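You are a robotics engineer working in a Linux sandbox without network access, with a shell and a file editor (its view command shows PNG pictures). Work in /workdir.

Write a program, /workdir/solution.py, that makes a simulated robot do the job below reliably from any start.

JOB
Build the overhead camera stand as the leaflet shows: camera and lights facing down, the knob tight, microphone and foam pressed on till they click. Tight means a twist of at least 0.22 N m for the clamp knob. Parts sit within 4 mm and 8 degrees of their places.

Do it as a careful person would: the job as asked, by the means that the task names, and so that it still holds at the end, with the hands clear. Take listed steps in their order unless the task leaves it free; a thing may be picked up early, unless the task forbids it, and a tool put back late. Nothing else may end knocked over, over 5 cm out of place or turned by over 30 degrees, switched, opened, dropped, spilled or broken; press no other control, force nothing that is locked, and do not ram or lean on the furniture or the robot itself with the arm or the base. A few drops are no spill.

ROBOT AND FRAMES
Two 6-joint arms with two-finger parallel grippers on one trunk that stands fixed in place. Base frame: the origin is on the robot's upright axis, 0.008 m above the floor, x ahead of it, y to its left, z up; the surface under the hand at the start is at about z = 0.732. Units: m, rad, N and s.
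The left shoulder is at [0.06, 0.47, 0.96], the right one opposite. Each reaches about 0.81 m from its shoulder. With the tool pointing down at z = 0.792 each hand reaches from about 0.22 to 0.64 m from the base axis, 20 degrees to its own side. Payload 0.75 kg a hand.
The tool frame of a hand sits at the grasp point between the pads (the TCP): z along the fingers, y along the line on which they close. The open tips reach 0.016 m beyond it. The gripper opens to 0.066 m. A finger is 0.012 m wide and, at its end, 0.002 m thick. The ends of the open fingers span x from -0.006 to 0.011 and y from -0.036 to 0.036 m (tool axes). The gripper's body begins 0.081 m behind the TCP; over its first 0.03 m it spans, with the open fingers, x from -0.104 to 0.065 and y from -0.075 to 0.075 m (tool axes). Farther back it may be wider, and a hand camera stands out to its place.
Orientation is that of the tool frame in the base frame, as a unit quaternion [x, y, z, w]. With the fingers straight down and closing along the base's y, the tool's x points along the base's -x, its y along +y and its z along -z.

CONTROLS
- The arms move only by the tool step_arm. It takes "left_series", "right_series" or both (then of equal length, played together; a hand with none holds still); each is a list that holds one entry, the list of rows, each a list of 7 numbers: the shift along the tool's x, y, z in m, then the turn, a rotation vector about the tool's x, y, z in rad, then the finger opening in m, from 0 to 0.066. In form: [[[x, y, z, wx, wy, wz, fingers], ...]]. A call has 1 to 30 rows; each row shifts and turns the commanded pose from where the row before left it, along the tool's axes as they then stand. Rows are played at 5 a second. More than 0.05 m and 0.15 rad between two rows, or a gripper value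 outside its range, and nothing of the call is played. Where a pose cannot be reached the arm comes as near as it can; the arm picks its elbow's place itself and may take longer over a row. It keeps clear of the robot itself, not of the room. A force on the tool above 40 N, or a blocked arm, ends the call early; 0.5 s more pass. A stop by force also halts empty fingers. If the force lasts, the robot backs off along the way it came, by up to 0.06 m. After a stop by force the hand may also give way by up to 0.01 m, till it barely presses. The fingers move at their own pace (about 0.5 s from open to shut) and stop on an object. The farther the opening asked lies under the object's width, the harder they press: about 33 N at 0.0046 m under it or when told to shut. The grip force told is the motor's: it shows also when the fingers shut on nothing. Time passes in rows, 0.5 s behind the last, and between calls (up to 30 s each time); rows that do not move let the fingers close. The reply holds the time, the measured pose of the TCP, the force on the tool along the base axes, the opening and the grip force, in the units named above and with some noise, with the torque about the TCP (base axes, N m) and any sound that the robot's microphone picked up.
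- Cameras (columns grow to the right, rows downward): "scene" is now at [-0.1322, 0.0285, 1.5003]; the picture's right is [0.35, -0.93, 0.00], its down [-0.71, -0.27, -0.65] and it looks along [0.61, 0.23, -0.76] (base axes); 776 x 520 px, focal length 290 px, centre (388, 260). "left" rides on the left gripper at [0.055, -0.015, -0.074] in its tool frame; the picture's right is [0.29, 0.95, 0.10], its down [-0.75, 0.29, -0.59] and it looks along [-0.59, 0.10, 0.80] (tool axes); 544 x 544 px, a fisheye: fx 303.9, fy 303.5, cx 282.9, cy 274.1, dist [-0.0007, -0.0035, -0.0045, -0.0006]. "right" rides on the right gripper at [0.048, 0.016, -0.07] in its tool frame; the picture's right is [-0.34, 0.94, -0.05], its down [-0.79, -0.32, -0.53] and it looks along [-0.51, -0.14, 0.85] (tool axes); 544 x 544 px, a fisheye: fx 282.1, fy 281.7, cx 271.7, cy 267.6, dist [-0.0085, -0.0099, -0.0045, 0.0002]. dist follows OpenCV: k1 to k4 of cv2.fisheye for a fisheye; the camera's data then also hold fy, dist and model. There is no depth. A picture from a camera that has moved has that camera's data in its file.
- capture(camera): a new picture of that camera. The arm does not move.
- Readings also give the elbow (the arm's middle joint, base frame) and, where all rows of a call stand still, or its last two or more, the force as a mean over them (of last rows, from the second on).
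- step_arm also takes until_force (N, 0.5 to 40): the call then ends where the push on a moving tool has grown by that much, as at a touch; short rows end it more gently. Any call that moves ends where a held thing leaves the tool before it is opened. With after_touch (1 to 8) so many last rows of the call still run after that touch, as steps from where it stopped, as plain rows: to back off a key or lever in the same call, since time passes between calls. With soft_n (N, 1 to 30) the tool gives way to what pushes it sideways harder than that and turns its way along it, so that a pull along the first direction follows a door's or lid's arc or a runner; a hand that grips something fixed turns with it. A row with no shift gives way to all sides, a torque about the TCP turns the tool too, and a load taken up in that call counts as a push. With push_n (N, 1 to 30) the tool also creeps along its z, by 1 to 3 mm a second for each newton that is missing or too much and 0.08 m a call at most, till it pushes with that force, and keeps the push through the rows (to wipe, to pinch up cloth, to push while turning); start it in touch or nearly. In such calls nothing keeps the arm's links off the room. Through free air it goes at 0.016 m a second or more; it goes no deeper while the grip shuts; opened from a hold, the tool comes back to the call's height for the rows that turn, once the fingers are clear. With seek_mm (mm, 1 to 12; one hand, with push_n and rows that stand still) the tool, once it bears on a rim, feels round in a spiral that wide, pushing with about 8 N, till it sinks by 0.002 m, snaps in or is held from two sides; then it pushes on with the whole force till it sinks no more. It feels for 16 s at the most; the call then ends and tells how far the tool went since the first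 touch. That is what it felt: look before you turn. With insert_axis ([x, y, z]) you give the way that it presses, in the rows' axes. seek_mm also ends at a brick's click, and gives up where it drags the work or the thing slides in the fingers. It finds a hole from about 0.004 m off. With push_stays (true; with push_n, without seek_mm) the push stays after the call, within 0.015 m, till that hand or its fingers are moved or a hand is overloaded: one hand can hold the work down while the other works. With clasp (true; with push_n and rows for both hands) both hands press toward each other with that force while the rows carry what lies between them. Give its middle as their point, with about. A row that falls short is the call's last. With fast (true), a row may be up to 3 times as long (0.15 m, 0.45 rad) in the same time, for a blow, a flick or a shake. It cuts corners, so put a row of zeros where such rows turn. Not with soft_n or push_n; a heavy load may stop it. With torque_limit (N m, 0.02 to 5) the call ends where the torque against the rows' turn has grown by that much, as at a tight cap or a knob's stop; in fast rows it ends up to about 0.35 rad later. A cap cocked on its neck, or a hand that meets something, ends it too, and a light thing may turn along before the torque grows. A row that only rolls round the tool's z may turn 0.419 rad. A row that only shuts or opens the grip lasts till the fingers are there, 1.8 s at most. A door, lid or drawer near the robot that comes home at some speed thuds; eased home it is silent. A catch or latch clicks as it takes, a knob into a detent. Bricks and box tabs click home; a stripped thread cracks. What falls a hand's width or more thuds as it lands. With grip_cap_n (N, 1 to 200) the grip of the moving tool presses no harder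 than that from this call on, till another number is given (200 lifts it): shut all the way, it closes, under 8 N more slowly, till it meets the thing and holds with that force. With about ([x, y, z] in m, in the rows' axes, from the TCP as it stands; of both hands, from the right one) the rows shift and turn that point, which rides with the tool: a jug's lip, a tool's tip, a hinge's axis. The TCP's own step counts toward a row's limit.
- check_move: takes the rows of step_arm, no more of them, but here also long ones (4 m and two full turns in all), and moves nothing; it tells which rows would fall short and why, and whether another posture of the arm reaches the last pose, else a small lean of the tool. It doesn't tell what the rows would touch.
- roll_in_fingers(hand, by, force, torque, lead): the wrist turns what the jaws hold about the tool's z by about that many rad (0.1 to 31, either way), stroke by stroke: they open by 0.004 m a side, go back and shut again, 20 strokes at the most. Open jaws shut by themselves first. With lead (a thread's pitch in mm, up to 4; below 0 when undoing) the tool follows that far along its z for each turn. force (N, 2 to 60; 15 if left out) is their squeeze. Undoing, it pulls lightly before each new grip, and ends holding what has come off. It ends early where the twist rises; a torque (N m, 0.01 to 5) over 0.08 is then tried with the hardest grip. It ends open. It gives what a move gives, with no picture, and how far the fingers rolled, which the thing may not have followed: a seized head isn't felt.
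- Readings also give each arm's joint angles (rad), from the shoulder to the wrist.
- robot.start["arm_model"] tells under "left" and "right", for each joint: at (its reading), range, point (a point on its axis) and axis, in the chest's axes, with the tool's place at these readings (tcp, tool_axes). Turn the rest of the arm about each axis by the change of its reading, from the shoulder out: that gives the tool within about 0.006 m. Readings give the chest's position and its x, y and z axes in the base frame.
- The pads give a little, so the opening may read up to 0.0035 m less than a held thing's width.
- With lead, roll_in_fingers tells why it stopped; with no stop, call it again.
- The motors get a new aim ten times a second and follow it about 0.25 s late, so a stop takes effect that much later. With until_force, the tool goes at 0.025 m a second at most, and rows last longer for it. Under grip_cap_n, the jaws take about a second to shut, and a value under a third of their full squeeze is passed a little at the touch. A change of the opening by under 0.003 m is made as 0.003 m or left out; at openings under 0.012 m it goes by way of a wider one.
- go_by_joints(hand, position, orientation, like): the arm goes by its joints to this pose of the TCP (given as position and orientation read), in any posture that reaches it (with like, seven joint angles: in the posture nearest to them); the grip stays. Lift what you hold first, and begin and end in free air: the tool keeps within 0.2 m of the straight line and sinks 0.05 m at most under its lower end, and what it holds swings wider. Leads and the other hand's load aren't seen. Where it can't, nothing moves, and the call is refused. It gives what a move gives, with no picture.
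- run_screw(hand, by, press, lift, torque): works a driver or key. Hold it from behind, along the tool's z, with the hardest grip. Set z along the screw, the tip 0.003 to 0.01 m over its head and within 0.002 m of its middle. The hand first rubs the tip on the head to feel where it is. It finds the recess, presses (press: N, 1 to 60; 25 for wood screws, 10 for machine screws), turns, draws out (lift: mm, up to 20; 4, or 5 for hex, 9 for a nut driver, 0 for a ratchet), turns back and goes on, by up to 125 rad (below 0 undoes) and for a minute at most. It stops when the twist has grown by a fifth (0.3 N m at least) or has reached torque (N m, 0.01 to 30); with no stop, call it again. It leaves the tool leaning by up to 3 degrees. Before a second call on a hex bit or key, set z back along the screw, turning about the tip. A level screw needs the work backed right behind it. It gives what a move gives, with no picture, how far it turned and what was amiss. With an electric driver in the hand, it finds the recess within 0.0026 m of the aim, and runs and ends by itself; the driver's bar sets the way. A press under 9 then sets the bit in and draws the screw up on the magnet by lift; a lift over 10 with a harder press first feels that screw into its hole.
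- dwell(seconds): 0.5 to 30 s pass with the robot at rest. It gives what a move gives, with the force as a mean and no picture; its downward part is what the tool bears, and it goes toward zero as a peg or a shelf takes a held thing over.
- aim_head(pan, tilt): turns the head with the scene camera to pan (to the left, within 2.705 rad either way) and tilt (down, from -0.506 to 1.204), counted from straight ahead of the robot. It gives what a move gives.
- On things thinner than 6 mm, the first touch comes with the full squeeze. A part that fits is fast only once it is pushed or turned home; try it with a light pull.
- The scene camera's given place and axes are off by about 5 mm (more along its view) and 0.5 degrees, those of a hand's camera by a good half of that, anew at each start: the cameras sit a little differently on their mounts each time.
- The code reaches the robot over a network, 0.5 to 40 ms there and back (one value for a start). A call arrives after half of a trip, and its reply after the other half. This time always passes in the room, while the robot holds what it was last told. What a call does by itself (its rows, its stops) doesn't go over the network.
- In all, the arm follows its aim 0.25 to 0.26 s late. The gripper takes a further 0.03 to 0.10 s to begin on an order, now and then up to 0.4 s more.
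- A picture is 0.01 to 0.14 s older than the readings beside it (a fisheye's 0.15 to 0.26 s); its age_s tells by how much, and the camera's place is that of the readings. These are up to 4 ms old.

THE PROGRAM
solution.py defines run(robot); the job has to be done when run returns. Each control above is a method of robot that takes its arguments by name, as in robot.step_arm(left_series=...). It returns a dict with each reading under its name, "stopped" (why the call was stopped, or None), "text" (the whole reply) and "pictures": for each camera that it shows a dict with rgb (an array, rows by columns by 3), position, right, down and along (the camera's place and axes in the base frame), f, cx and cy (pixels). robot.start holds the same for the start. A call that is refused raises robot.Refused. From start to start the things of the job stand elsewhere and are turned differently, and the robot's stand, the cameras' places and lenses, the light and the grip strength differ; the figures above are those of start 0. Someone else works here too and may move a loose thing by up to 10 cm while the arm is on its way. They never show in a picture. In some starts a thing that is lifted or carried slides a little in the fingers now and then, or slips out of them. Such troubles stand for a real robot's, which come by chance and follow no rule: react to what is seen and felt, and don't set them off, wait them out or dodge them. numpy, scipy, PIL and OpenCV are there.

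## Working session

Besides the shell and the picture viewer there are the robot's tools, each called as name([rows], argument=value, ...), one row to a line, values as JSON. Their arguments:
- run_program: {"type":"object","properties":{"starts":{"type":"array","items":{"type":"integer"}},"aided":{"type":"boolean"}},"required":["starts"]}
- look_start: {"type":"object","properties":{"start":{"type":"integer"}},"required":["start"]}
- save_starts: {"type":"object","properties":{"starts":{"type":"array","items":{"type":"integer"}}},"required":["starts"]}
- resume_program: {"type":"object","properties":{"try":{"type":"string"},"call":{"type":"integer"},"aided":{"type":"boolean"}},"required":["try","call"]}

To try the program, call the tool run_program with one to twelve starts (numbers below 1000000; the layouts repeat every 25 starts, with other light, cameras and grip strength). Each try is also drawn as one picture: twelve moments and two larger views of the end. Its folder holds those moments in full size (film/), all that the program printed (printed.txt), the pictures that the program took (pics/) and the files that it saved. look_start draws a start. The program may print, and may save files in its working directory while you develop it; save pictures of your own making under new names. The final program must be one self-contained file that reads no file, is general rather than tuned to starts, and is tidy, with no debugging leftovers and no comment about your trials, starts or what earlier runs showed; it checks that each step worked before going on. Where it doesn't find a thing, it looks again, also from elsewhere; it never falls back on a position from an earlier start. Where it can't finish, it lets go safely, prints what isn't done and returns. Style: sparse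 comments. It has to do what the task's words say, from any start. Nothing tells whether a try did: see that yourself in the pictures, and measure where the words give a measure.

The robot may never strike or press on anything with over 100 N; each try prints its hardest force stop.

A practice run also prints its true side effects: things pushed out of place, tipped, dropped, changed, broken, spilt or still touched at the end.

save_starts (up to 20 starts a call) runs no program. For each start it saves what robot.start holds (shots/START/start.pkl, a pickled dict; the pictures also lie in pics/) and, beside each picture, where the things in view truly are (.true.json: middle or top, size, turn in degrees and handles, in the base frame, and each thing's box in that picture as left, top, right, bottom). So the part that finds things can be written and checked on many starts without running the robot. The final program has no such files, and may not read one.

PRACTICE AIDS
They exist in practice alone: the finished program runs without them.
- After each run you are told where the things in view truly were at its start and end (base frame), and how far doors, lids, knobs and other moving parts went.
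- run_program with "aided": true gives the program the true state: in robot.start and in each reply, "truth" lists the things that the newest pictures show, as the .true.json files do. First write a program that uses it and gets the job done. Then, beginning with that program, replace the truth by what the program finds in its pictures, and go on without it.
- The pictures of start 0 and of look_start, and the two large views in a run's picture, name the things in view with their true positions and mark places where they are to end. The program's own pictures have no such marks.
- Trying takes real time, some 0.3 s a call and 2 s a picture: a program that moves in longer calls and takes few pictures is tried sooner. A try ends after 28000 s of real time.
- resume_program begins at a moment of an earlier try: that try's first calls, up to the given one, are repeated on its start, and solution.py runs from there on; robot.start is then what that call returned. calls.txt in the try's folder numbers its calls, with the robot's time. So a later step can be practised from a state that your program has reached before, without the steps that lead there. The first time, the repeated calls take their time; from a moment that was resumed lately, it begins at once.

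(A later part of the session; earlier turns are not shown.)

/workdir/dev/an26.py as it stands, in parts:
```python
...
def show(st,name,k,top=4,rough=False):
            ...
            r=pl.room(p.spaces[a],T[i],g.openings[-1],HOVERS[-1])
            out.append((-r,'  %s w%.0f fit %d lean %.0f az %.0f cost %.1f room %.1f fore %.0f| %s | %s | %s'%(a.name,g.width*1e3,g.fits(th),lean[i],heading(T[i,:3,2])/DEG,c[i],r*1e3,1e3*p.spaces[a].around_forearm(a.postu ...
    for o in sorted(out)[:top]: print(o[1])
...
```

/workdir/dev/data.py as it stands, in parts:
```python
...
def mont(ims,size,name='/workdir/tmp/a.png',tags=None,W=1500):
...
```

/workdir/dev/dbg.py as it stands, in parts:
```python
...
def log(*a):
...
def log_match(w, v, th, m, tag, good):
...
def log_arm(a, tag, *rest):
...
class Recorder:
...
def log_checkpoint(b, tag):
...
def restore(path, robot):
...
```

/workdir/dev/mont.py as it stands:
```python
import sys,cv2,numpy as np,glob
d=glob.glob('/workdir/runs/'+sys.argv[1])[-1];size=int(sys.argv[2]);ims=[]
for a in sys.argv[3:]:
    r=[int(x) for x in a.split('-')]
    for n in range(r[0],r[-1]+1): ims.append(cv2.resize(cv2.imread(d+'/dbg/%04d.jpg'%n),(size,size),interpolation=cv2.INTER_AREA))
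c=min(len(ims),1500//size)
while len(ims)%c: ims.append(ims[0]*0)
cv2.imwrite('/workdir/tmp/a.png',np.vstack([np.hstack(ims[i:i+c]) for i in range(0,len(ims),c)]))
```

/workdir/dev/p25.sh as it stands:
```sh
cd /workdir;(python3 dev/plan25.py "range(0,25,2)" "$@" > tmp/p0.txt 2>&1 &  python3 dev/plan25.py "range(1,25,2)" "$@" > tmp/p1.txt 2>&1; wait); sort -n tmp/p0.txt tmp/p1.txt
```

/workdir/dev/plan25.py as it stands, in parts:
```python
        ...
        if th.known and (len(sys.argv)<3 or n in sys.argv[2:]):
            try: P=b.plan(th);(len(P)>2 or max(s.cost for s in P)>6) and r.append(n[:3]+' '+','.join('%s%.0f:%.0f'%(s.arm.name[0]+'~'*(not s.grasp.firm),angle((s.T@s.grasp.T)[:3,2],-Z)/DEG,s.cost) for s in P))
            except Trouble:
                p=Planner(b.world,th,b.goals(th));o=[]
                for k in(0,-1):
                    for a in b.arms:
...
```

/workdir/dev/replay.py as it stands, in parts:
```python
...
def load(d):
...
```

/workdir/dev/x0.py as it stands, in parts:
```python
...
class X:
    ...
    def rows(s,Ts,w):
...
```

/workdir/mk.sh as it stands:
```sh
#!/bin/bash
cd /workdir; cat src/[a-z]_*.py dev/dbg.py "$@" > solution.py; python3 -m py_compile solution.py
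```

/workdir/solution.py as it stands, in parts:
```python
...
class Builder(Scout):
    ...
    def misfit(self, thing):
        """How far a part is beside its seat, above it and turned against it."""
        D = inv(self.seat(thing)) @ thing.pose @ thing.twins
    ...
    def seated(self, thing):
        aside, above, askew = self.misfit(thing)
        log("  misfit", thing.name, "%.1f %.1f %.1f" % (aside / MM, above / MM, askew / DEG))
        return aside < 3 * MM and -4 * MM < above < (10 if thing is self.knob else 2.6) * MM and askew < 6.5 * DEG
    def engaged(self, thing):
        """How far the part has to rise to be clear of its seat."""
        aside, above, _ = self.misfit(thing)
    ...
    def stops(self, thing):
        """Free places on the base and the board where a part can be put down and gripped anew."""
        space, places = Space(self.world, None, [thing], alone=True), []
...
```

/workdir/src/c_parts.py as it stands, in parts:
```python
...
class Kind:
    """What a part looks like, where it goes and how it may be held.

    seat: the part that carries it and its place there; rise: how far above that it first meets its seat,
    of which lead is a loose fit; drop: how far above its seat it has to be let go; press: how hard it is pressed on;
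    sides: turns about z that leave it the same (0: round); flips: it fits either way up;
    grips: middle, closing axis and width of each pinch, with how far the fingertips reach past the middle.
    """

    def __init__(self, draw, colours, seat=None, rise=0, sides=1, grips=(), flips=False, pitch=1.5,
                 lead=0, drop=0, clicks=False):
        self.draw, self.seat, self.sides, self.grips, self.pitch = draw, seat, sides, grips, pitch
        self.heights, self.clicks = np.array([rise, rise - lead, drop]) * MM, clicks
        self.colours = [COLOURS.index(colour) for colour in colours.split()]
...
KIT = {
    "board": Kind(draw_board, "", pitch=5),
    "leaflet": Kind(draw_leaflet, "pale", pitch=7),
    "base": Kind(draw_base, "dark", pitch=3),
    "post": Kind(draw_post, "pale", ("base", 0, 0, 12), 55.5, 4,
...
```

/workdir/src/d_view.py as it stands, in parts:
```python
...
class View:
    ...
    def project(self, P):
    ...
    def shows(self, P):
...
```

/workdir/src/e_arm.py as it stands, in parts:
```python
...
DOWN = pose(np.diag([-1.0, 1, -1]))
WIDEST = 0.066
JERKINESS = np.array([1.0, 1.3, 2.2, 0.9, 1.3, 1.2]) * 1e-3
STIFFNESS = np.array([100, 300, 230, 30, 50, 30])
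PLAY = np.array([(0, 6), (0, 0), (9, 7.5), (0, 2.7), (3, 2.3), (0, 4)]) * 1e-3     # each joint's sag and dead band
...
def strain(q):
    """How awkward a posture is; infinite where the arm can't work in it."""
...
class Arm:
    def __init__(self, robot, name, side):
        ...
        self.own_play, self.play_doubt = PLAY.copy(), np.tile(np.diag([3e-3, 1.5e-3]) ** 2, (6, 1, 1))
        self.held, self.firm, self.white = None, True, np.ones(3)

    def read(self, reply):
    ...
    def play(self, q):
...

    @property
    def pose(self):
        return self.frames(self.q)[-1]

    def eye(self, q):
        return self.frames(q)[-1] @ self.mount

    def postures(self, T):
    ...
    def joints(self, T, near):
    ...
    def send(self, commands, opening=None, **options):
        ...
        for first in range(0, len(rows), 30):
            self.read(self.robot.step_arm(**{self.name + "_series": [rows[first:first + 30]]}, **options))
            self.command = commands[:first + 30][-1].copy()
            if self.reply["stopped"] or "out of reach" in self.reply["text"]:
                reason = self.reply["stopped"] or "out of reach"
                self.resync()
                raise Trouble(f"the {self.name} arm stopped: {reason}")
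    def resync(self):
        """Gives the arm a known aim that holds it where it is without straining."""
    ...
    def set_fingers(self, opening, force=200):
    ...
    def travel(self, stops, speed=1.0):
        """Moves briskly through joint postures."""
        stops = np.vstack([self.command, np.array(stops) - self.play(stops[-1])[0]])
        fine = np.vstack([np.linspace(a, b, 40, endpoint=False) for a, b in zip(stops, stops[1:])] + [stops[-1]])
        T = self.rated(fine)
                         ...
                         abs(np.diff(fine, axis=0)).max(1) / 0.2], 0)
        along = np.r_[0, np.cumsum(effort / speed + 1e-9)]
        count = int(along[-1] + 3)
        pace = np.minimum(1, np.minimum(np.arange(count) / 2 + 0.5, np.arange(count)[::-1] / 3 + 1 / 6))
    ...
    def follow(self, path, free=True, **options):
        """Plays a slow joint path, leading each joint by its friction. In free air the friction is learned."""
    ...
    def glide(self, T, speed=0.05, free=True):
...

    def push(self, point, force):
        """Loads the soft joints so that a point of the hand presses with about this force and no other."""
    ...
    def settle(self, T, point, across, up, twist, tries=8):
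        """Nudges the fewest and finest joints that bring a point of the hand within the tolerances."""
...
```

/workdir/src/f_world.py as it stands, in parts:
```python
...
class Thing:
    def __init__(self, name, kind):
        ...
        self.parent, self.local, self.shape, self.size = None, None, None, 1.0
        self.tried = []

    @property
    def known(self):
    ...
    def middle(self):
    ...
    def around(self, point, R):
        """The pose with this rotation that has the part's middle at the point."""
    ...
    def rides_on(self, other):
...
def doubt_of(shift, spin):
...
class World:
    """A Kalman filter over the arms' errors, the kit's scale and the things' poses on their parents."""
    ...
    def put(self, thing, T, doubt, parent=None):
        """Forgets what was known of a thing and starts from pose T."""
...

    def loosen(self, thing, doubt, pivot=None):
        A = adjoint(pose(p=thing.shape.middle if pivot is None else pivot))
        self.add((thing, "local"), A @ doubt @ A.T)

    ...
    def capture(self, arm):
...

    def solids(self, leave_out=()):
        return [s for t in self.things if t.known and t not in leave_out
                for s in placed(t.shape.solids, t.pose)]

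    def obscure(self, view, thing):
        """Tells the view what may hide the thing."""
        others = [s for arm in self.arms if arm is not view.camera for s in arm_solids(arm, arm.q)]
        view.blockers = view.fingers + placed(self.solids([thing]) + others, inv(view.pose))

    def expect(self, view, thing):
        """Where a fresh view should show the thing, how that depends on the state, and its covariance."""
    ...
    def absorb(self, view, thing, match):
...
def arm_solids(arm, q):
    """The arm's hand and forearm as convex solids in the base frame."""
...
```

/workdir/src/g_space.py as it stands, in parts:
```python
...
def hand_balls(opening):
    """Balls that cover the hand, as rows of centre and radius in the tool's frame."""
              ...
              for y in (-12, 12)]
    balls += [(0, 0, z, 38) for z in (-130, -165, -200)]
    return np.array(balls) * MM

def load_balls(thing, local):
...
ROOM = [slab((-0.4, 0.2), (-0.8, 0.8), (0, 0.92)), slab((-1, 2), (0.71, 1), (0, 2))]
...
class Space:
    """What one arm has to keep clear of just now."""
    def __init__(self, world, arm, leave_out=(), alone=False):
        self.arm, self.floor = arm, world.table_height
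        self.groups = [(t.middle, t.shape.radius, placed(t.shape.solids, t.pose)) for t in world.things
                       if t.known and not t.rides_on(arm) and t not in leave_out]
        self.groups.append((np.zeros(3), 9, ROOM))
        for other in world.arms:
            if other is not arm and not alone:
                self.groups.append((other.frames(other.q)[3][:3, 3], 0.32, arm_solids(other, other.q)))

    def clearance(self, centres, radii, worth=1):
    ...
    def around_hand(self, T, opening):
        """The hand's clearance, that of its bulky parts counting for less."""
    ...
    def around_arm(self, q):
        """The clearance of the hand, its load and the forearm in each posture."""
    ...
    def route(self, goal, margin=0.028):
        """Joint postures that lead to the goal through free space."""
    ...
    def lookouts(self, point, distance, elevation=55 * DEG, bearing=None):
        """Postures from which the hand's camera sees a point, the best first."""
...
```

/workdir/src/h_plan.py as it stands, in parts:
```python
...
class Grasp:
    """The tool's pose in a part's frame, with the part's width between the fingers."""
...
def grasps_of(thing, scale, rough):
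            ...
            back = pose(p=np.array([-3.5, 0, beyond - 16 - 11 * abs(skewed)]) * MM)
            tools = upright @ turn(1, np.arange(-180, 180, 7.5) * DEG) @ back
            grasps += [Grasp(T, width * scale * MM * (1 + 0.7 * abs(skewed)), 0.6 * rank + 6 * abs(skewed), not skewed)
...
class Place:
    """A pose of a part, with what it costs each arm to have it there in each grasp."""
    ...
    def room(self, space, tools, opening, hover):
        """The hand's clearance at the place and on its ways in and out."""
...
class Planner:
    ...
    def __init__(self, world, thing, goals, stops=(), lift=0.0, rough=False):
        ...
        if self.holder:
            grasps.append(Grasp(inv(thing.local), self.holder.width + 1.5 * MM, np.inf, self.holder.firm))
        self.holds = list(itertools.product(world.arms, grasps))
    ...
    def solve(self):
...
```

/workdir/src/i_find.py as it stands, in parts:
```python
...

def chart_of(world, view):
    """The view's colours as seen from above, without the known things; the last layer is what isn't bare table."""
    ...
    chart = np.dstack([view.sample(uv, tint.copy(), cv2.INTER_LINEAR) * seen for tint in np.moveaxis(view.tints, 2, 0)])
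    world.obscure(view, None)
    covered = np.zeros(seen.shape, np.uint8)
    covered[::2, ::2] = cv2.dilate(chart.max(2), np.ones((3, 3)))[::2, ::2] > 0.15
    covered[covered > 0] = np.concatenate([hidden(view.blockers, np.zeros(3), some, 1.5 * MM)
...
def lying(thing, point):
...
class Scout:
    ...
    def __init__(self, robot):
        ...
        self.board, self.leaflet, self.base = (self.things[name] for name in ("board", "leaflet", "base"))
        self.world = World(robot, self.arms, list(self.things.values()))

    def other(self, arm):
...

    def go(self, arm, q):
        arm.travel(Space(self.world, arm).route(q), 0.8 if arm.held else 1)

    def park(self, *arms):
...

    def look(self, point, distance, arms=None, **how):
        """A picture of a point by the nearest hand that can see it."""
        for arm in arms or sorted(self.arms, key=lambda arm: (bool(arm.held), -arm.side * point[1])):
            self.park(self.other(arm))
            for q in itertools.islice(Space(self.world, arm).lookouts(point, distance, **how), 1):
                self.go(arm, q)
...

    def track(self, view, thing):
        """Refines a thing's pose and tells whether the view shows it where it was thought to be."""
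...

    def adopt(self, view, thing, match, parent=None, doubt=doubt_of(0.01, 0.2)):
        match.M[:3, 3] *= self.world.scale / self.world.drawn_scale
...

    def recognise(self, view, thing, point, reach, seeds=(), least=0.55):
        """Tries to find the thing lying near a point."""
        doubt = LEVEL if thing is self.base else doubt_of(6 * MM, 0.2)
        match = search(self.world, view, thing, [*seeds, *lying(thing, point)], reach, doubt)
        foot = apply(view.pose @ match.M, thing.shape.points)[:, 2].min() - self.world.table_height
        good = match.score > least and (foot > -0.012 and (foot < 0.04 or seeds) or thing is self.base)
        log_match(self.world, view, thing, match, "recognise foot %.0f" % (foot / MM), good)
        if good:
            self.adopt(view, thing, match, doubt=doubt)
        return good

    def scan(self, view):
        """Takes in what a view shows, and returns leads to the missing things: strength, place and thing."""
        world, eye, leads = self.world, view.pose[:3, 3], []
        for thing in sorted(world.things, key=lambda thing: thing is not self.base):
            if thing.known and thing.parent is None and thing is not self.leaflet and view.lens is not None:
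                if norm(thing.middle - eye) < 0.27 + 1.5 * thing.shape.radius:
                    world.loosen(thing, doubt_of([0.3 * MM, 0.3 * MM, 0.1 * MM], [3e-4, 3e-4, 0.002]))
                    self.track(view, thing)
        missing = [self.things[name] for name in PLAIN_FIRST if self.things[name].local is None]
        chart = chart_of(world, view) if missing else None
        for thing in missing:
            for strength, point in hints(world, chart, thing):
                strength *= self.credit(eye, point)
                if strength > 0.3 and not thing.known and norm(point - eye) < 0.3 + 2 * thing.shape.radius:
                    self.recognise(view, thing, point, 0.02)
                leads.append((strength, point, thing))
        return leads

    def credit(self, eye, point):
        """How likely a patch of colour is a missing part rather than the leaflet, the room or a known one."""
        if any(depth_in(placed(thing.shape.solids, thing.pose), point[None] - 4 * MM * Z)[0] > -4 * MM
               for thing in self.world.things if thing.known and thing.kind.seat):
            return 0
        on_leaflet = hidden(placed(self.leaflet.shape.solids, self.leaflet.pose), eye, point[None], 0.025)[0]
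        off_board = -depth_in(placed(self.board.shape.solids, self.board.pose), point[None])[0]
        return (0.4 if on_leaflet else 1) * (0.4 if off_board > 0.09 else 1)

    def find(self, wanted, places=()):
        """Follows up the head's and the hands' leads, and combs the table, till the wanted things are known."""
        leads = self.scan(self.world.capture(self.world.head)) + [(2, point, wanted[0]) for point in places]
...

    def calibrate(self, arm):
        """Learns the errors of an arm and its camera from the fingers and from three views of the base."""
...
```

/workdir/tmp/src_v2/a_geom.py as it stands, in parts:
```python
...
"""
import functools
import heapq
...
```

run_program(starts=[18], aided=true)

```text
start 18: the program ran to its end; ended at 112 s after 72 calls; force stops 0; side effects: none; picture: runs/018_start18/film.png
truly, at the start (base frame, m): stand base middle [0.442, 0.152, 0.775], turned -86.0 degrees; post middle [0.578, 0.149, 0.752], turned -79.0 degrees; lamp yoke middle [0.564, 0.509, 0.753], turned -71.0 degrees; spacer block middle [0.31, -0.052, 0.741], turned -92.0 degrees; boom middle [0.472, -0.015, 0.765], turned 86.0 degrees; washer middle [0.432, 0.38, 0.751], turned -82.0 degrees; counterweight middle [0.415, 0.3, 0.751], turned -67.0 degrees; camera middle [0.489, -0.105, 0.756], turned -131.0 degrees; puck light middle [0.417, 0.502, 0.756], turned -162.0 degrees; puck light middle [0.316, 0.373, 0.756], turned 8.0 degrees; spare battery middle [0.628, -0.078, 0.751], turned 34.0 degrees; clamp knob middle [0.336, 0.519, 0.752], turned -113.0 degrees; microphone middle [0.656, -0.266, 0.743], turned -167.0 degrees; foam windshield middle [0.377, -0.132, 0.754], turned -143.0 degrees; camera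 stand board middle [0.483, 0.161, 0.743], turned -85.0 degrees
truly, at the end (base frame, m): stand base middle [0.442, 0.152, 0.775], turned -86.0 degrees; post middle [0.578, 0.149, 0.752], turned -79.0 degrees; lamp yoke middle [0.564, 0.509, 0.753], turned -71.0 degrees; spacer block middle [0.31, -0.052, 0.741], turned -92.0 degrees; boom middle [0.472, -0.015, 0.765], turned 86.0 degrees; washer middle [0.432, 0.38, 0.751], turned -82.0 degrees; counterweight middle [0.415, 0.3, 0.751], turned -67.0 degrees; camera middle [0.489, -0.105, 0.756], turned -131.0 degrees; puck light middle [0.417, 0.502, 0.756], turned -162.0 degrees; puck light middle [0.316, 0.373, 0.756], turned 8.0 degrees; spare battery middle [0.628, -0.078, 0.751], turned 34.0 degrees; clamp knob middle [0.336, 0.519, 0.752], turned -113.0 degrees; microphone middle [0.656, -0.266, 0.743], turned -167.0 degrees; foam windshield middle [0.377, -0.132, 0.754], turned -143.0 degrees; camera stand board middle [0.483, 0.161, 0.743], turned -85.0 degrees
board [0.476 0.159 0.739] -86 0
leaflet [0.785 0.09  0.856] -87 0
base [0.44  0.15  0.774] -86 0
post [0.578 0.144 0.746] 106 95
yoke [0.565 0.508 0.75 ] -71 0
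spacer [0.402 0.221 0.755] -17 44
boom [ 0.469 -0.016  0.762] 85 1
washer [0.431 0.38  0.748] -0 178
knob [0.335 0.52  0.75 ] 37 0
battery [ 0.623 -0.082  0.752] 34 3
first light [0.315 0.373 0.753] -6 2
second light [0.418 0.502 0.752] -3 1
weight [0.414 0.299 0.748] -0 0
camera [ 0.486 -0.106  0.752] -131 12
microphone [ 0.653 -0.27   0.743] -108 95
foam [ 0.373 -0.133  0.751] -5 2
```

```bash
cd /workdir && cut -c1-130 runs/018_start18/log.txt | head -90; cat > dev/an27.py <<'E'
exec(open('/workdir/dev/data.py').read())
V=pickle.load(open('/workdir/runs/018_start18/w.pkl','rb'));ims=[]
for im,C,f,c,T,lens in V:
    v=View.__new__(View);v.focal,v.centre,v.lens=f,c,lens
    B=hand_balls(.066);P=apply(inv(C)@T,B[:,:3]);uv=v.project(P)
    m=(uv.min(0)+uv.max(0))/2;r=np.ptp(uv,axis=0).max()/2+30;z=250/r
    im=cv2.warpAffine((255*(im.clip(0,255)/255)**.6).astype('u1'),np.array([[z,0,250-z*m[0]],[0,z,250-z*m[1]]]),(500,500),flags=cv2.INTER_CUBIC)
    for u,p,b in zip((uv-m)*z+250,P,B):
        if b[3]>.012: cv2.circle(im,(int(u[0]),int(u[1])),int(b[3]/norm(p)*f[0]*z),(0,255,0),1)
    ims.append(im)
mont(ims,(500,500))
E
python3 dev/an27.py
```

```text
8     see 1 s base recognise foot 8 ok 0.69 n904 s0 
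12     see 2 l base track ok 0.73 n764 s2 [6.6 -9.7 -4.4 13.3 18.4 -103.6]
15     see 3 l base track ok 0.81 n772 s9 [-4.3 1.1 -5.6 -41.9 30.0 13.7]
18     see 4 l base track ok 0.77 n797 s11 [-1.0 2.0 -0.9 22.3 -14.5 2.3]
24     see 5 r base track ok 0.71 n883 s6 [-7.4 4.5 1.9 86.9 -18.7 29.7]
27     see 6 r base track ok 0.74 n869 s5 [2.0 2.5 1.0 13.8 1.8 -8.3]
30     see 7 r base track ok 0.79 n807 s4 [1.0 2.0 -0.8 -1.6 0.4 -7.1]
30     see 8 s base track ok 0.74 n553 s1 [-4.7 6.2 4.3 4.1 1.4 2.1]
30     view 9 furnish
30 prepared: scale 0.9715 table 0.7315 ([0.4 6.8 -6.9 -7.0 11.5 -96.8] [-22.1 -0.9 2.3 38.9 37.6 46.5]) ([1.018 0.967 1.016] [1.00
33 lead [0.416 0.300 0.749] ((0.94 weight))
36     see 10 l base track ok 0.82 n771 s1 [0.6 -0.4 0.8 -0.9 0.4 -0.3]
36     see 11 l board track ok 0.50 n268 s2 [-0.8 1.0 -1.0 5.7 0.6 1.1]
36     see 12 l yoke recognise foot 8 ok 0.76 n372 s0 
36     see 13 l weight recognise foot 8 ok 0.89 n81 s0 
36     see 14 l camera recognise foot -10 BAD 0.22 n199 s0 
36     see 15 l camera recognise foot -11 BAD 0.27 n139 s0 
36     see 16 l camera recognise foot -8 BAD 0.24 n257 s0 
36     see 17 l first light recognise foot 8 ok 0.79 n84 s0 
36     see 18 l second light recognise foot -7 BAD 0.40 n91 s0 
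36     see 19 l second light recognise foot -5 BAD 0.32 n92 s0 
36     see 20 l microphone recognise foot -4 BAD 0.41 n58 s0 
36     see 21 l microphone recognise foot 5 BAD 0.21 n78 s0 
36     see 22 l spacer recognise foot 19 BAD 0.44 n136 s0 
36     see 23 l spacer recognise foot -7 BAD 0.30 n35 s0 
36     see 24 l knob recognise foot 9 ok 0.88 n139 s0 
36     see 25 l washer recognise foot 12 ok 0.71 n81 s0 
36 lead [0.335 0.522 0.749] ((0.93 spacer))
39     see 26 l board track ok 0.53 n85 s0 [-0.5 0.9 0.3 0.9 0.1 0.5]
39     see 27 l yoke track ok 0.74 n251 s1 [-0.2 0.9 -0.7 2.3 -2.9 -3.2]
39     see 28 l knob track ok 0.76 n118 s1 [-0.4 -0.2 1.1 -7.8 -5.5 0.4]
39     see 29 l first light track ok 0.79 n142 s2 [0.3 -0.3 1.0 -2.0 12.7 -176.7]
39     see 30 l post recognise foot -0 BAD 0.36 n193 s0 
39     see 31 l second light recognise foot 6 ok 0.83 n79 s0 
39     see 32 l spacer recognise foot 3 BAD 0.49 n94 s0 
39 lead [0.320 0.375 0.749] ((0.75 spacer))
42     see 33 l base track ok 0.83 n381 s4 [-0.3 1.8 0.6 0.9 -0.5 -0.8]
42     see 34 l board track ok 0.48 n229 s3 [0.3 0.0 0.7 3.8 0.0 -2.6]
42     see 35 l yoke track ok 0.79 n377 s1 [0.4 0.6 0.1 1.6 -2.7 -2.4]
42     see 36 l washer track ok 0.78 n84 s2 [-1.1 1.0 -3.4 -3.0 -1.1 36.7]
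42     see 37 l first light track ok 0.76 n124 s4 [0.6 -0.1 -1.5 9.7 11.4 56.2]
42     see 38 l second light track ok 0.81 n130 s3 [-1.2 0.6 1.6 31.5 -12.5 -43.7]
42     see 39 l microphone recognise foot 3 BAD 0.46 n65 s0 
42     see 40 l spacer recognise foot 7 ok 0.70 n74 s0 
42 lead [0.494 -0.108 0.749] ((0.93 camera))
47     see 41 r base track ok 0.66 n420 s1 [0.1 -1.8 0.0 -1.1 1.4 1.2]
47     see 42 r board track BAD 0.34 n201 s2 [0.1 0.7 0.4 2.0 0.8 4.9]
47     see 43 r boom recognise foot 15 ok 0.68 n545 s0 
47     see 44 r battery recognise foot 11 ok 0.81 n96 s0 
47     see 45 r foam recognise foot 7 ok 0.71 n116 s0 
47     see 46 r camera recognise foot 6 ok 0.92 n237 s0 
47     see 47 r post recognise foot 1 ok 0.65 n123 s0 
47     see 48 r microphone recognise foot 2 ok 0.64 n118 s0 
47 ===== found t 66 cpu 18
```

View /workdir/tmp/a.png

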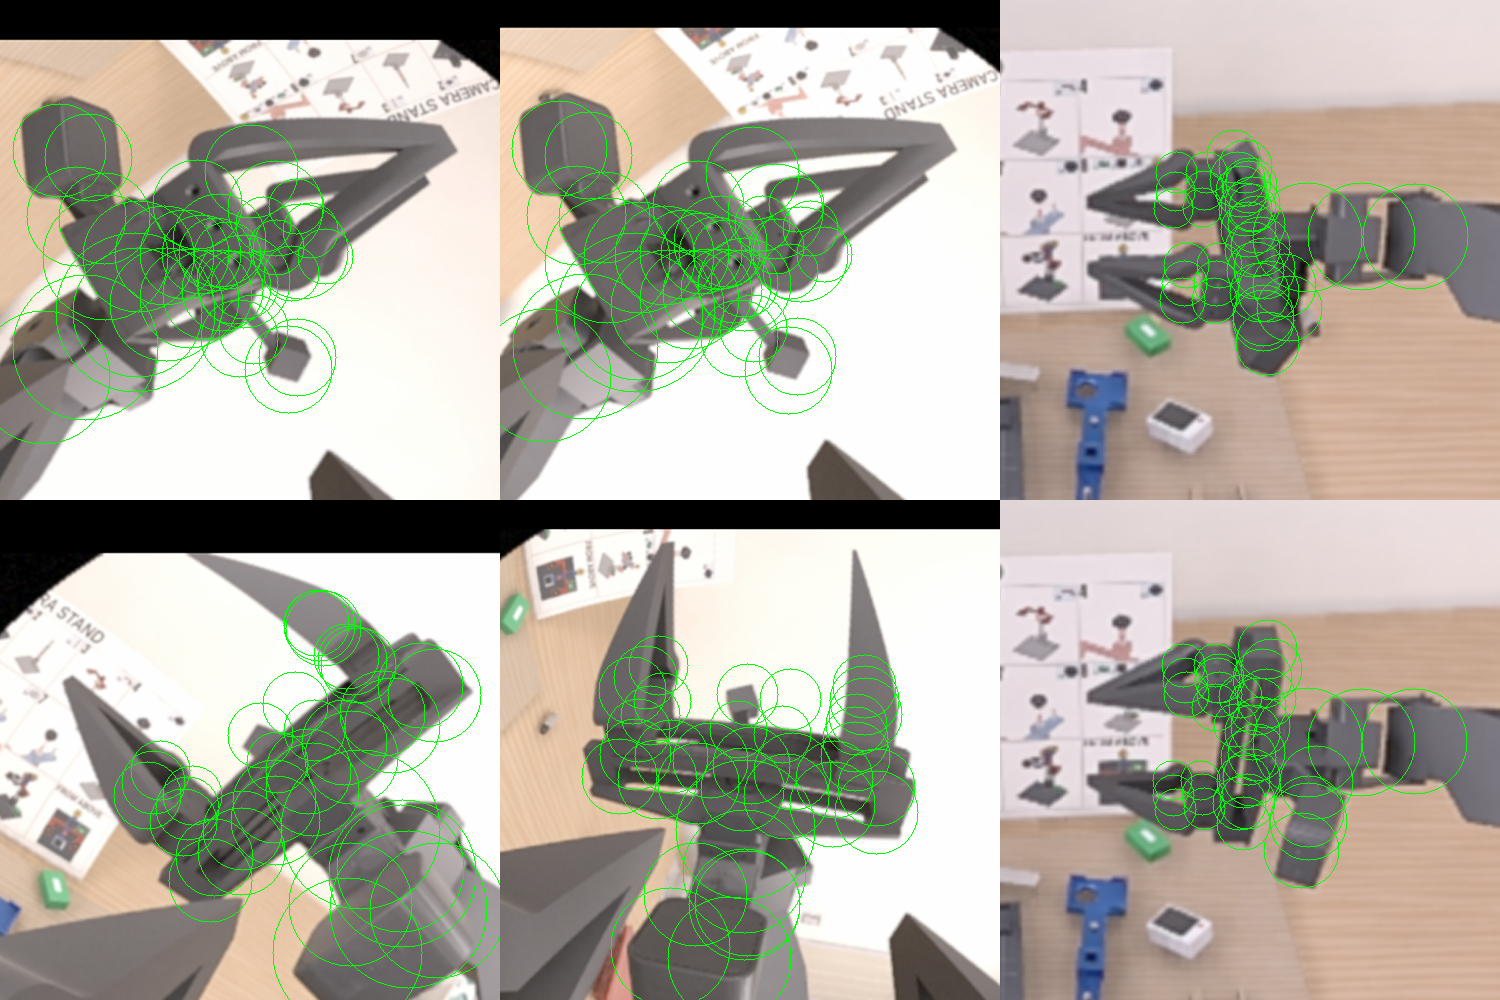

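```bash
cd /workdir && python3 dev/mont.py 018_start18 370 40 9 47 48
```

```text
(no output)
```

View /workdir/tmp/a.png

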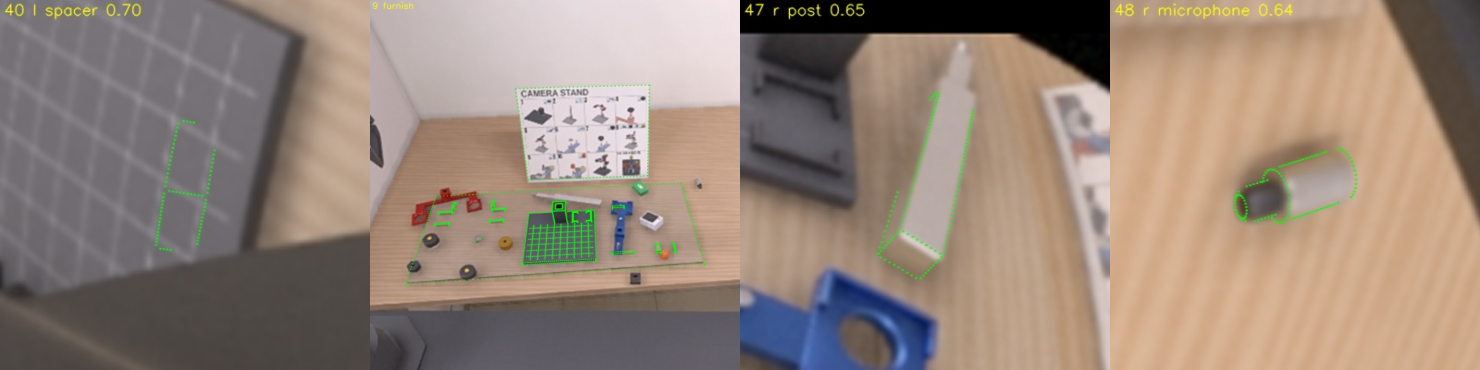

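```bash
cd /workdir && ls runs | tr '\n' ' '; f=$(ls runs/015_*/log.txt runs/015_*/printed.txt 2>/dev/null); echo $f; cat $f | grep -v "see \|LIVE\| turn \|q5" | awk '/===== knob/,/opened/' | cut -c1-150 | tail -14;  cat $f | grep -v "see " | awk '/===== battery/,0' | grep "=====\| h \|RESULT\|BLOCK\|settled.*s t\|seat q" | cut -c1-150
```

```text
002_start1 004_start0 005_start0 006_start0 006_start13 006_start8 007_start11 007_start13 007_start4 008_start4 009_start12 010_start0 010_start12 011_start12 012_start12 012_start4 013_start12 013_start4 014_start12 015_start12 016_start1 016_start10 016_start11 016_start14 016_start22 016_start23 016_start24 016_start30 016_start34 016_start7 017_start18 018_start18 replay runs/015_start12/log.txt runs/015_start12/printed.txt
  closed 38.5 t 907.9 z 762.3 [0.58 0.14 0.74 1.92 0.93 0.36] F [ 0.  -1.   0.3] w 0.0369 33.1 
  lifted t 909.5 z 788.7 [-0.92 -0.57 -1.37 -2.17  6.28 -5.26] F [-0.7  1.4 -3. ] w 0.0369 33.1 
  in hand vs plan [-0.55  0.2   0.75 -2.08  0.49  0.36]
seat q [-1.09  0.73  0.96  0.35  1.6   1.26] lean 24 cost 1.2
  near t 924.7 z 929.3 [ -1.59   1.55   9.51 -13.22  -7.25  10.5 ] F [ 1.3 -6.1  0.1] w 0.0369 32.8 
  settled False 8.8s t 933.5 z 939.1 [-1.06  0.83 -0.94  2.97  2.33  0.97] F [-1.6  2.1  0.4] w 0.0369 32.3 
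  h 6 t 934.9 z 933.6 [ 0.11  0.88 -0.45  3.98 -3.21  4.98] F [ 2.3 -2.6  1.7] w 0.0369 33.1 
  h 3 t 936.0 z 929.9 [ 0.02  1.26  0.28  1.81 -3.95  1.58] F [-0.3  0.6  0.4] w 0.0369 32.8 
  h 0 t 937.1 z 928.4 [-0.01  1.13 -1.37  2.54 -2.65  2.62] F [ 3.2 -7.2  1.3] w 0.0369 33.3 
  h -3 t 938.5 z 927.7 [-0.7   0.29 -3.75  5.29  5.02  4.31] F [0.7 0.5 0.9] w 0.0369 32.6 
  TRUTH stand base [0.38, 0.112, 0.778] -95.0 0 [0.746, 0.811] est [0.3852, 0.1124, 0.7809]
  TRUTH puck light [0.357, 0.033, 0.92] 84.0 19 [0.898, 0.941] est [0.3661, 0.0357, 0.9139]
  TRUTH puck light [0.414, 0.427, 0.759] 137.0 0 [0.746, 0.773] est [0.3661, 0.0357, 0.9139]
  opened t 941.2 z 927.6  F [-1.8  3.7 -1.3] w 0.0467 0.1 
===== battery
===== puck
seat q [-1.09  0.73  0.96  0.35  1.6   1.26] lean 24 cost 1.2
  settled False 8.8s t 933.5 z 939.1 [-1.06  0.83 -0.94  2.97  2.33  0.97] F [-1.6  2.1  0.4] w 0.0369 32.3 
  h 6 t 934.9 z 933.6 [ 0.11  0.88 -0.45  3.98 -3.21  4.98] F [ 2.3 -2.6  1.7] w 0.0369 33.1 
  h 3 t 936.0 z 929.9 [ 0.02  1.26  0.28  1.81 -3.95  1.58] F [-0.3  0.6  0.4] w 0.0369 32.8 
  h 0 t 937.1 z 928.4 [-0.01  1.13 -1.37  2.54 -2.65  2.62] F [ 3.2 -7.2  1.3] w 0.0369 33.3 
  h -3 t 938.5 z 927.7 [-0.7   0.29 -3.75  5.29  5.02  4.31] F [0.7 0.5 0.9] w 0.0369 32.6 
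RESULT puck [-0.  0.  0. -0. -0.  0.]
===== puck2
seat q [-0.71  0.29  1.62 -0.03  1.26  0.9 ] lean 1 cost 0.5
  settled True 7.4s t 993.6 z 941.3 [-0.12  0.14 -0.72 -1.38  2.14 -1.1 ] F [ 2.5 -1.8 -1.6] w 0.0365 32.8 
  h 6 t 994.7 z 935.4 [-0.72 -0.45  0.15  0.78 -1.34 -0.94] F [ 0.4 -0.6  1.8] w 0.0365 32.6 
  h 3 t 995.8 z 932.2 [-0.55 -0.52  0.42  0.84 -1.4  -0.71] F [0.8 0.  0.7] w 0.0365 32.9 
  h 0 t 997.0 z 928.8 [-0.21 -0.73  0.66  1.58 -0.72 -0.43] F [-0.6 -0.4  1.6] w 0.0365 33.1 
  h -3 t 998.1 z 927.6 [-0.11 -1.25 -1.22  0.2   0.51  0.34] F [-0.4  1.4  5.5] w 0.0365 32.6 
RESULT puck2 [-0.29  0.39 -1.4   5.8  12.16  0.08]
===== camera
seat q [-0.98  0.56  1.11  0.21  1.8  -2.5 ] lean 22 cost 0.6
  settled False 8.7s t 1096.0 z 980.5 [ 1.11  2.02 -0.43 -6.66 -5.82  3.73] F [-1.2 -3.   1.4] w 0.038 33.3 
  h 5 t 1097.1 z 980.2 [ 1.49  1.11 -5.13  6.77  4.52  4.1 ] F [ 1.3 -7.8  8.4] w 0.038 33.0 
BLOCKED
RESULT camera [-0.91  0.59  0.38 14.25  6.6   6.61]
===== weight
seat q [-0.73  0.65  0.93  0.12  1.38 -0.69] lean 16 cost 0.9
  settled False 9.3s t 1156.5 z 994.0 [-0.91  0.23 -2.74 -9.2  -6.74 -3.5 ] F [-1.1  1.1 -3.7] w 0.0335 32.6 
  h 20 t 1157.9 z 991.2 [-1.67  2.03 -4.87  9.27 10.63  5.42] F [ 6.8 -5.6  0.4] w 0.0335 32.5 
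  h 17 t 1159.2 z 989.3 [-2.6   2.05 -5.99 11.99 17.38  2.46] F [ 6.5 -6.1  3.7] w 0.0335 32.7 
BLOCKED
RESULT weight [-0.    0.01  0.   -0.   -0.    0.  ]
===== microphone
seat q [0.91 0.65 1.17 0.78 0.64 2.11] lean 52 cost 4.9
  settled True 2.0s t 1213.8 z 978.6 [ 0.06  0.16 -0.51  3.92 -0.41  2.81] F [ 1.6  1.4 -1.1] w 0.0161 33.2 
  h 7 t 1215.0 z 971.9 [ 0.87 -0.77  1.19  4.11 -1.63 -5.05] F [ 0.  -0.1  1.7] w 0.0161 33.0 
  h 4 t 1216.1 z 970.9 [-0.08  0.   -0.86  0.32 -3.44 -0.19] F [ 4.2  4.9 -1.9] w 0.0161 33.2 
  h 0 t 1217.2 z 967.9 [ 0.7  -0.19 -1.48 -2.1   0.74  0.63] F [-0.5 -0.9  2.4] w 0.0161 33.0 
  h -3 t 1218.3 z 966.9 [ 0.03  0.09 -3.46 -6.08  1.93 -0.29] F [-1.9 -1.3  4.5] w 0.0161 33.2 
  h -6 t 1219.7 z 966.9 [  0.85  -1.27  -6.46 -15.04   2.78   0.78] F [-1.7 -1.2  6.7] w 0.0161 33.5 
  h -9 t 1221.0 z 967.4 [  0.76  -1.67 -10.01 -17.92   7.28  -1.85] F [-3.9 -4.2  8.9] w 0.0161 32.7 
  h -12 t 1222.5 z 967.5 [ -0.03  -1.86 -13.02 -21.84   5.48   5.35] F [-5.9 -5.7  8.8] w 0.0161 33.3 
  h -15 t 1224.1 z 966.8 [ -0.04  -2.08 -15.34 -27.62   5.36   0.22] F [-2.7 -4.7  9.9] w 0.0161 33.1 
  h -18 t 1225.8 z 967.2 [ -0.29  -3.01 -18.77 -30.7   15.6   -0.16] F [-3.6 -6.2 11.2] w 0.0161 32.8 
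RESULT microphone [ 2.36 -0.18  1.59  9.42  5.35  0.02]
===== foam
seat q [ 1.08  0.75  0.78 -0.12  0.97  0.17] lean 38 cost 3.5
  settled False 8.8s t 1282.0 z 1011.3 [ 0.44  0.15 -1.93 -4.8   2.17 -0.6 ] F [3.8 6.9 1.1] w 0.0217 33.3 
  h 10 t 1283.3 z 1004.9 [ 0.1  -0.48 -0.48 -2.83  3.46 -2.59] F [1.4 2.8 5.8] w 0.0217 33.1 
  h 7 t 1284.5 z 1004.5 [-0.25 -1.52 -3.1  -8.04  6.3  -3.69] F [1.3 1.4 5.6] w 0.0217 33.2 
  h 1 t 1285.8 z 996.5 [-0.39 -0.2  -1.12 -1.5   5.03  0.4 ] F [1.1 0.2 0.3] w 0.0217 33.4 
  h 0 t 1286.9 z 994.5 [-0.01  0.43  0.4   5.31  1.36 -4.15] F [-0.8 -3.8  2.9] w 0.0217 32.8 ['heard: snap']
  h -3 t 1288.0 z 993.3 [-0.26  0.55 -1.41  0.34  0.34  2.32] F [3.6 5.7 4.4] w 0.0217 33.0 
  h -6 t 1289.2 z 993.4 [-0.58 -0.57 -4.58 -8.27  3.52  2.21] F [ 0.8 -0.5  6. ] w 0.0217 32.8 
  h -9 t 1290.5 z 993.6 [ -0.77  -1.53  -7.71 -14.19  10.26  -3.41] F [-1.7 -0.7  7.6] w 0.0217 32.9 
  h -12 t 1291.8 z 992.5 [ -1.06  -1.79  -9.63 -18.53   9.8    0.88] F [ 0.  -0.1  9.6] w 0.0217 33.0 
  h -15 t 1293.4 z 992.6 [ -1.35  -2.16 -12.77 -26.21  16.52  -0.83] F [-0.9 -0.6 10.3] w 0.0217 33.2 
  h -18 t 1294.9 z 992.9 [ -0.93  -2.09 -16.02 -30.17  17.46  -1.83] F [-0.7 -1.4 10.7] w 0.0217 33.2 
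RESULT foam [  0.06   0.05  -0.29  -1.51 -12.56   0.02]
```

```bash
cd /workdir && cp -r src tmp/src_v3 && cat > dev/ed.py <<'E'
def ed(f,*pairs):
    p='/workdir/'+(f if '/' in f else 'src/'+f);s=open(p).read()
    for a,b in zip(pairs[::2],pairs[1::2]):
        assert s.count(a)==1,(f,s.count(a),a)
        s=s.replace(a,b)
    open(p,'w').write(s)
def between(f,a,b,new):
    p='/workdir/'+(f if '/' in f else 'src/'+f);s=open(p).read();assert s.count(a)==1,(f,s.count(a),a)
    i=s.index(a);j=s.index(b,i+1) if b else len(s)
    open(p,'w').write(s[:i]+new+s[j:])
E
cat > tmp/p.py <<'E'
exec(open('/workdir/dev/ed.py').read())
ed('c_parts.py','''    seat: the part that carries it and its place there; rise: how far above that it first meets its seat,
    of which lead is a loose fit; drop: how far above its seat it has to be let go; press: how hard it is pressed on;
    sides: turns about z that leave it the same (0: round); flips: it fits either way up;
''','''    seat: the part that carries it and its place there; rise: how far above that it first meets its seat,
    of which lead is a loose fit; drop: how far above its seat it has to be let go; clicks: it is a push fit;
    sides: turns about z that leave it the same (0: round); flips: it fits either way up;
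    floors: how many of its solids are too flat to hide anything;
''','lead=0, drop=0, clicks=False):','lead=0, drop=0, clicks=False, floors=0):',
'self.heights, self.clicks = np.array([rise, rise - lead, drop]) * MM, clicks','self.heights, self.clicks, self.floors = np.array([rise, rise - lead, drop]) * MM, clicks, floors',
'Kind(draw_board, "", pitch=5)','Kind(draw_board, "", pitch=5, floors=12)','Kind(draw_base, "dark", pitch=3)','Kind(draw_base, "dark", pitch=3, floors=1)')
ed('e_arm.py','self.held, self.firm, self.white = None, True, np.ones(3)','self.held, self.grasp, self.intent, self.white = None, None, [], np.ones(3)',
'''            self.read(self.robot.step_arm(**{self.name + "_series": [rows[first:first + 30]]}, **options))
''','''            try:
                self.read(self.robot.step_arm(**{self.name + "_series": [rows[first:first + 30]]}, **options))
            except self.robot.Refused as refusal:
                raise Trouble(f"the {self.name} arm's move was refused: {refusal}") from refusal
''',
'''        stops = np.vstack([self.command, np.array(stops) - self.play(stops[-1])[0]])
''','''        sag, band = self.play(stops[-1])
        stops = np.vstack([self.command, np.array(stops) - sag])
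        stops[1:] += np.clip(np.diff(stops, axis=0), -band, band)
''',
'''        along = np.r_[0, np.cumsum(effort / speed + 1e-9)]
''','''        to_corner = abs(np.cumsum(effort)[:, None] - np.cumsum(effort)[39::40]).min(1)
        along = np.r_[0, np.cumsum(effort * (1 + 2 * np.exp(-to_corner / 0.6)) / speed + 1e-9)]
''',
'''    def push(self, point, force):''','''    def relax(self):
        self.follow(np.array([self.q, self.q]), free=False)

    def push(self, point, force):''',
'''    def eye(self, q):''','''    @property
    def pinch(self):
        return apply(self.pose, PINCH)

    def eye(self, q):''',
'WIDEST = 0.066\n','WIDEST = 0.066\nPINCH = np.array([3.5, 0, 12]) * MM\n')
ed('f_world.py','        self.tried = []\n','        self.tried, self.trail, self.score = [], [], 0.0\n',
'''    def loosen(self, thing, doubt, pivot=None):
        A = adjoint(pose(p=thing.shape.middle if pivot is None else pivot))
''','''    def forget(self, thing):
        if thing.known:
            thing.trail.append(np.r_[thing.middle[:2], self.table_height + 0.02])
        self.put(thing, None, doubt_of(0, 0))

    def loosen(self, thing, doubt, pivot=None):
        A = adjoint(pose(p=thing.shape.middle if pivot is None else pivot))
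        A[:, 5] *= thing.kind.sides > 0
''',
'''    def solids(self, leave_out=()):
        return [s for t in self.things if t.known and t not in leave_out
                for s in placed(t.shape.solids, t.pose)]

    def obscure(self, view, thing):
        """Tells the view what may hide the thing."""
        others = [s for arm in self.arms if arm is not view.camera for s in arm_solids(arm, arm.q)]
        view.blockers = view.fingers + placed(self.solids([thing]) + others, inv(view.pose))
''','''    def obscure(self, view, thing):
        """Tells the view what may hide the thing."""
        solids = [s for t in self.things if t.known and t is not thing for s in placed(t.shape.solids[t.kind.floors:], t.pose)]
        solids += [s for arm in self.arms if arm is not view.camera for s in arm_solids(arm, arm.q)]
        view.blockers = view.fingers + placed(solids, inv(view.pose))
''',
'''    @property
    def twins(self):''','''    @property
    def solids(self):
        return placed(self.shape.solids, self.pose)

    @property
    def twins(self):''')
ed('g_space.py','''        self.groups = [(t.middle, t.shape.radius, placed(t.shape.solids, t.pose)) for t in world.things
''','''        self.groups = [(t.middle, t.shape.radius, t.solids) for t in world.things
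''','''            if other is not arm and not alone:
                self.groups.append((other.frames(other.q)[3][:3, 3], 0.32, arm_solids(other, other.q)))
''','''            for q in [other.q, *other.intent] if other is not arm and not alone else ():
                frames = other.frames(q)
                load = placed(other.held.shape.solids, frames[-1] @ other.held.local) if other.held else []
                self.groups.append((frames[3][:3, 3], 0.36, arm_solids(other, q) + load))
''','''    balls += [(0, 0, z, 38) for z in (-130, -165, -200)]
''','''    balls += [(0, 0, -130, 31), (0, 0, -165, 36), (0, 0, -200, 38)]
''')
ed('h_plan.py','Grasp(inv(thing.local), self.holder.width + 1.5 * MM, np.inf, self.holder.firm)','Grasp(inv(thing.local), self.holder.grasp.width, np.inf, self.holder.grasp.firm)',
'np.arange(-180, 180, 7.5) * DEG','np.arange(-180, 180, 2.5 if rough and not skewed else 7.5) * DEG')
ed('i_find.py','def chart_of(world, view):','def chart_of(world, view, floors=()):',
'''    world.obscure(view, None)
''','''    world.obscure(view, None)
    view.blockers += placed(floors, inv(view.pose))
''',
'''            self.park(self.other(arm))
            for q in''','''            if not self.other(arm).held:
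                self.park(self.other(arm))
            for q in''')
between('i_find.py','    def track(self, view, thing):','    def adopt','''    def track(self, view, thing, seeds=()):
        """Refines a thing's pose, or finds it near one of the seed poses. Returns None if too little of it shows."""
        match = self.world.match(view, thing)
        good = match.count >= 10 and match.score > 0.42 and match.surprise < 60
        log_match(self.world, view, thing, match, "track", good)
        if len(seeds) and not (good and match.score > 0.64):
            rival = search(self.world, view, thing, seeds, 0.015)
            log_match(self.world, view, thing, rival, "rival", rival.score > max(0.52, good * match.score + 0.1))
            if rival.score > max(0.52, good * match.score + 0.1):
                self.adopt(view, thing, rival, thing.parent)
                return True
        if good:
            self.world.absorb(view, thing, match)
        return bool(good) if good or match.count > 0.6 * len(thing.shape.seen_from(inv(match.M)[:3, 3])) else None

''')
between('i_find.py','    def recognise(','    def calibrate','''    def recognise(self, view, thing, point, reach, seeds=(), least=0.55):
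        """Tries to find the thing lying near a point."""
        world, doubt = self.world, LEVEL if thing is self.base else doubt_of(6 * MM, 0.2)
        match = search(world, view, thing, [*seeds, *lying(thing, point)], reach, doubt)
        T = view.pose @ match.M
        foot = apply(T, thing.shape.points)[:, 2].min() - world.table_height
        rivals = [other for other in self.parts if other.known and other is not thing
                  and norm(other.middle - apply(T, thing.shape.middle)) < 0.016]
        good = match.score > least and (thing is self.base or -0.012 < foot < 0.04 and all(
            other.parent is None and other.kind.draw is not thing.kind.draw and other.score < match.score for other in rivals))
        log_match(self.world, view, thing, match, "recognise foot %.0f" % (foot / MM), good)
        if good:
            thing.score = match.score
            self.adopt(view, thing, match, doubt=doubt)
            for other in rivals if thing is not self.base else ():
                world.forget(other)
        return good

    def scan(self, view, leave_out=None):
        """Takes in what a view shows, and returns leads to the missing things: strength, place and thing."""
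        world, eye, leads = self.world, view.pose[:3, 3], []
        for thing in [self.base, self.board, *self.parts] if view.lens is not None else ():
            if thing.known and thing.parent is None and thing is not leave_out:
                if norm(thing.middle - eye) < 0.27 + 1.5 * thing.shape.radius:
                    world.loosen(thing, doubt_of([0.5 * MM, 0.5 * MM, 0.1 * MM], [3e-4, 3e-4, 0.003]))
                    if self.track(view, thing) is False and thing.kind.seat:
                        world.forget(thing)
        missing = [thing for thing in self.parts if thing.local is None]
        chart = chart_of(world, view, self.base.solids) if missing else None
        for thing in missing:
            for strength, point in hints(world, chart, thing):
                strength *= self.credit(eye, point)
                if strength > 0.3 and not thing.known and norm(point - eye) < 0.3 + 2 * thing.shape.radius:
                    self.recognise(view, thing, point, 0.02)
                leads.append((strength, point, thing))
        return leads

    def credit(self, eye, point):
        """How likely a patch of colour is a missing part rather than the leaflet or the room."""
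        on_leaflet = hidden(self.leaflet.solids, eye, point[None], 0.025)[0]
        return (0.4 if on_leaflet else 1) * (0.4 if depth_in(self.board.solids, point[None])[0] < -0.09 else 1)

    def find(self, wanted):
        """Follows up the head's and the hands' leads, and combs the table, till the wanted things are known."""
        if all(thing.known for thing in wanted):
            return True
        self.park(*self.arms)
        leads = self.scan(self.world.capture(self.world.head))
        leads += [(0.7, point, thing) for thing in wanted for point in thing.trail[-2:]]
        for strength, floor, xs, ys in ((0.42, self.board, (-0.27, 0, 0.27), (0.02,)),
                                        (0.34, self.base, (-0.05, 0.05), (-0.11, -0.04)),
                                        (0.3, self.board, (-0.4, -0.14, 0.14, 0.4), (-0.13, 0.16))):
            leads += [(strength, apply(floor.pose, (x, y, 0.02 if floor is self.base else 0.01)), None) for x in xs for y in ys]
        visited = [self.base.middle + Z]
        while len(visited) < 36 and (missing := [thing for thing in wanted if not thing.known]):
            leads = [(strength, point, thing) for strength, point, thing in leads if thing in [None, *missing]
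                     and strength > 0.1 and norm(point - visited, axis=1).min() > 0.04]
            if not leads:
                break
            points = np.array([lead[1] for lead in leads])
            taken = [s for thing in self.parts if thing.known for s in thing.solids] + ROOM
            worth = np.where(depth_in(taken, points - 4 * MM * Z) > -6 * MM, 0.2, 1) * [lead[0] for lead in leads]
            visited.append(points[np.argmax(worth - 0.3 * norm((points - visited[-1])[:, :2], axis=1))])
            log("lead", visited[-1], [(round(float(l[0]), 2), l[2] and l[2].name) for l in leads if (l[1] == visited[-1]).all()])
            try:
                view = self.look(visited[-1], 0.23, elevation=65 * DEG)
            except Trouble:
                continue
            leads += self.scan(view)
            for thing in missing if len(missing) < 3 else ():
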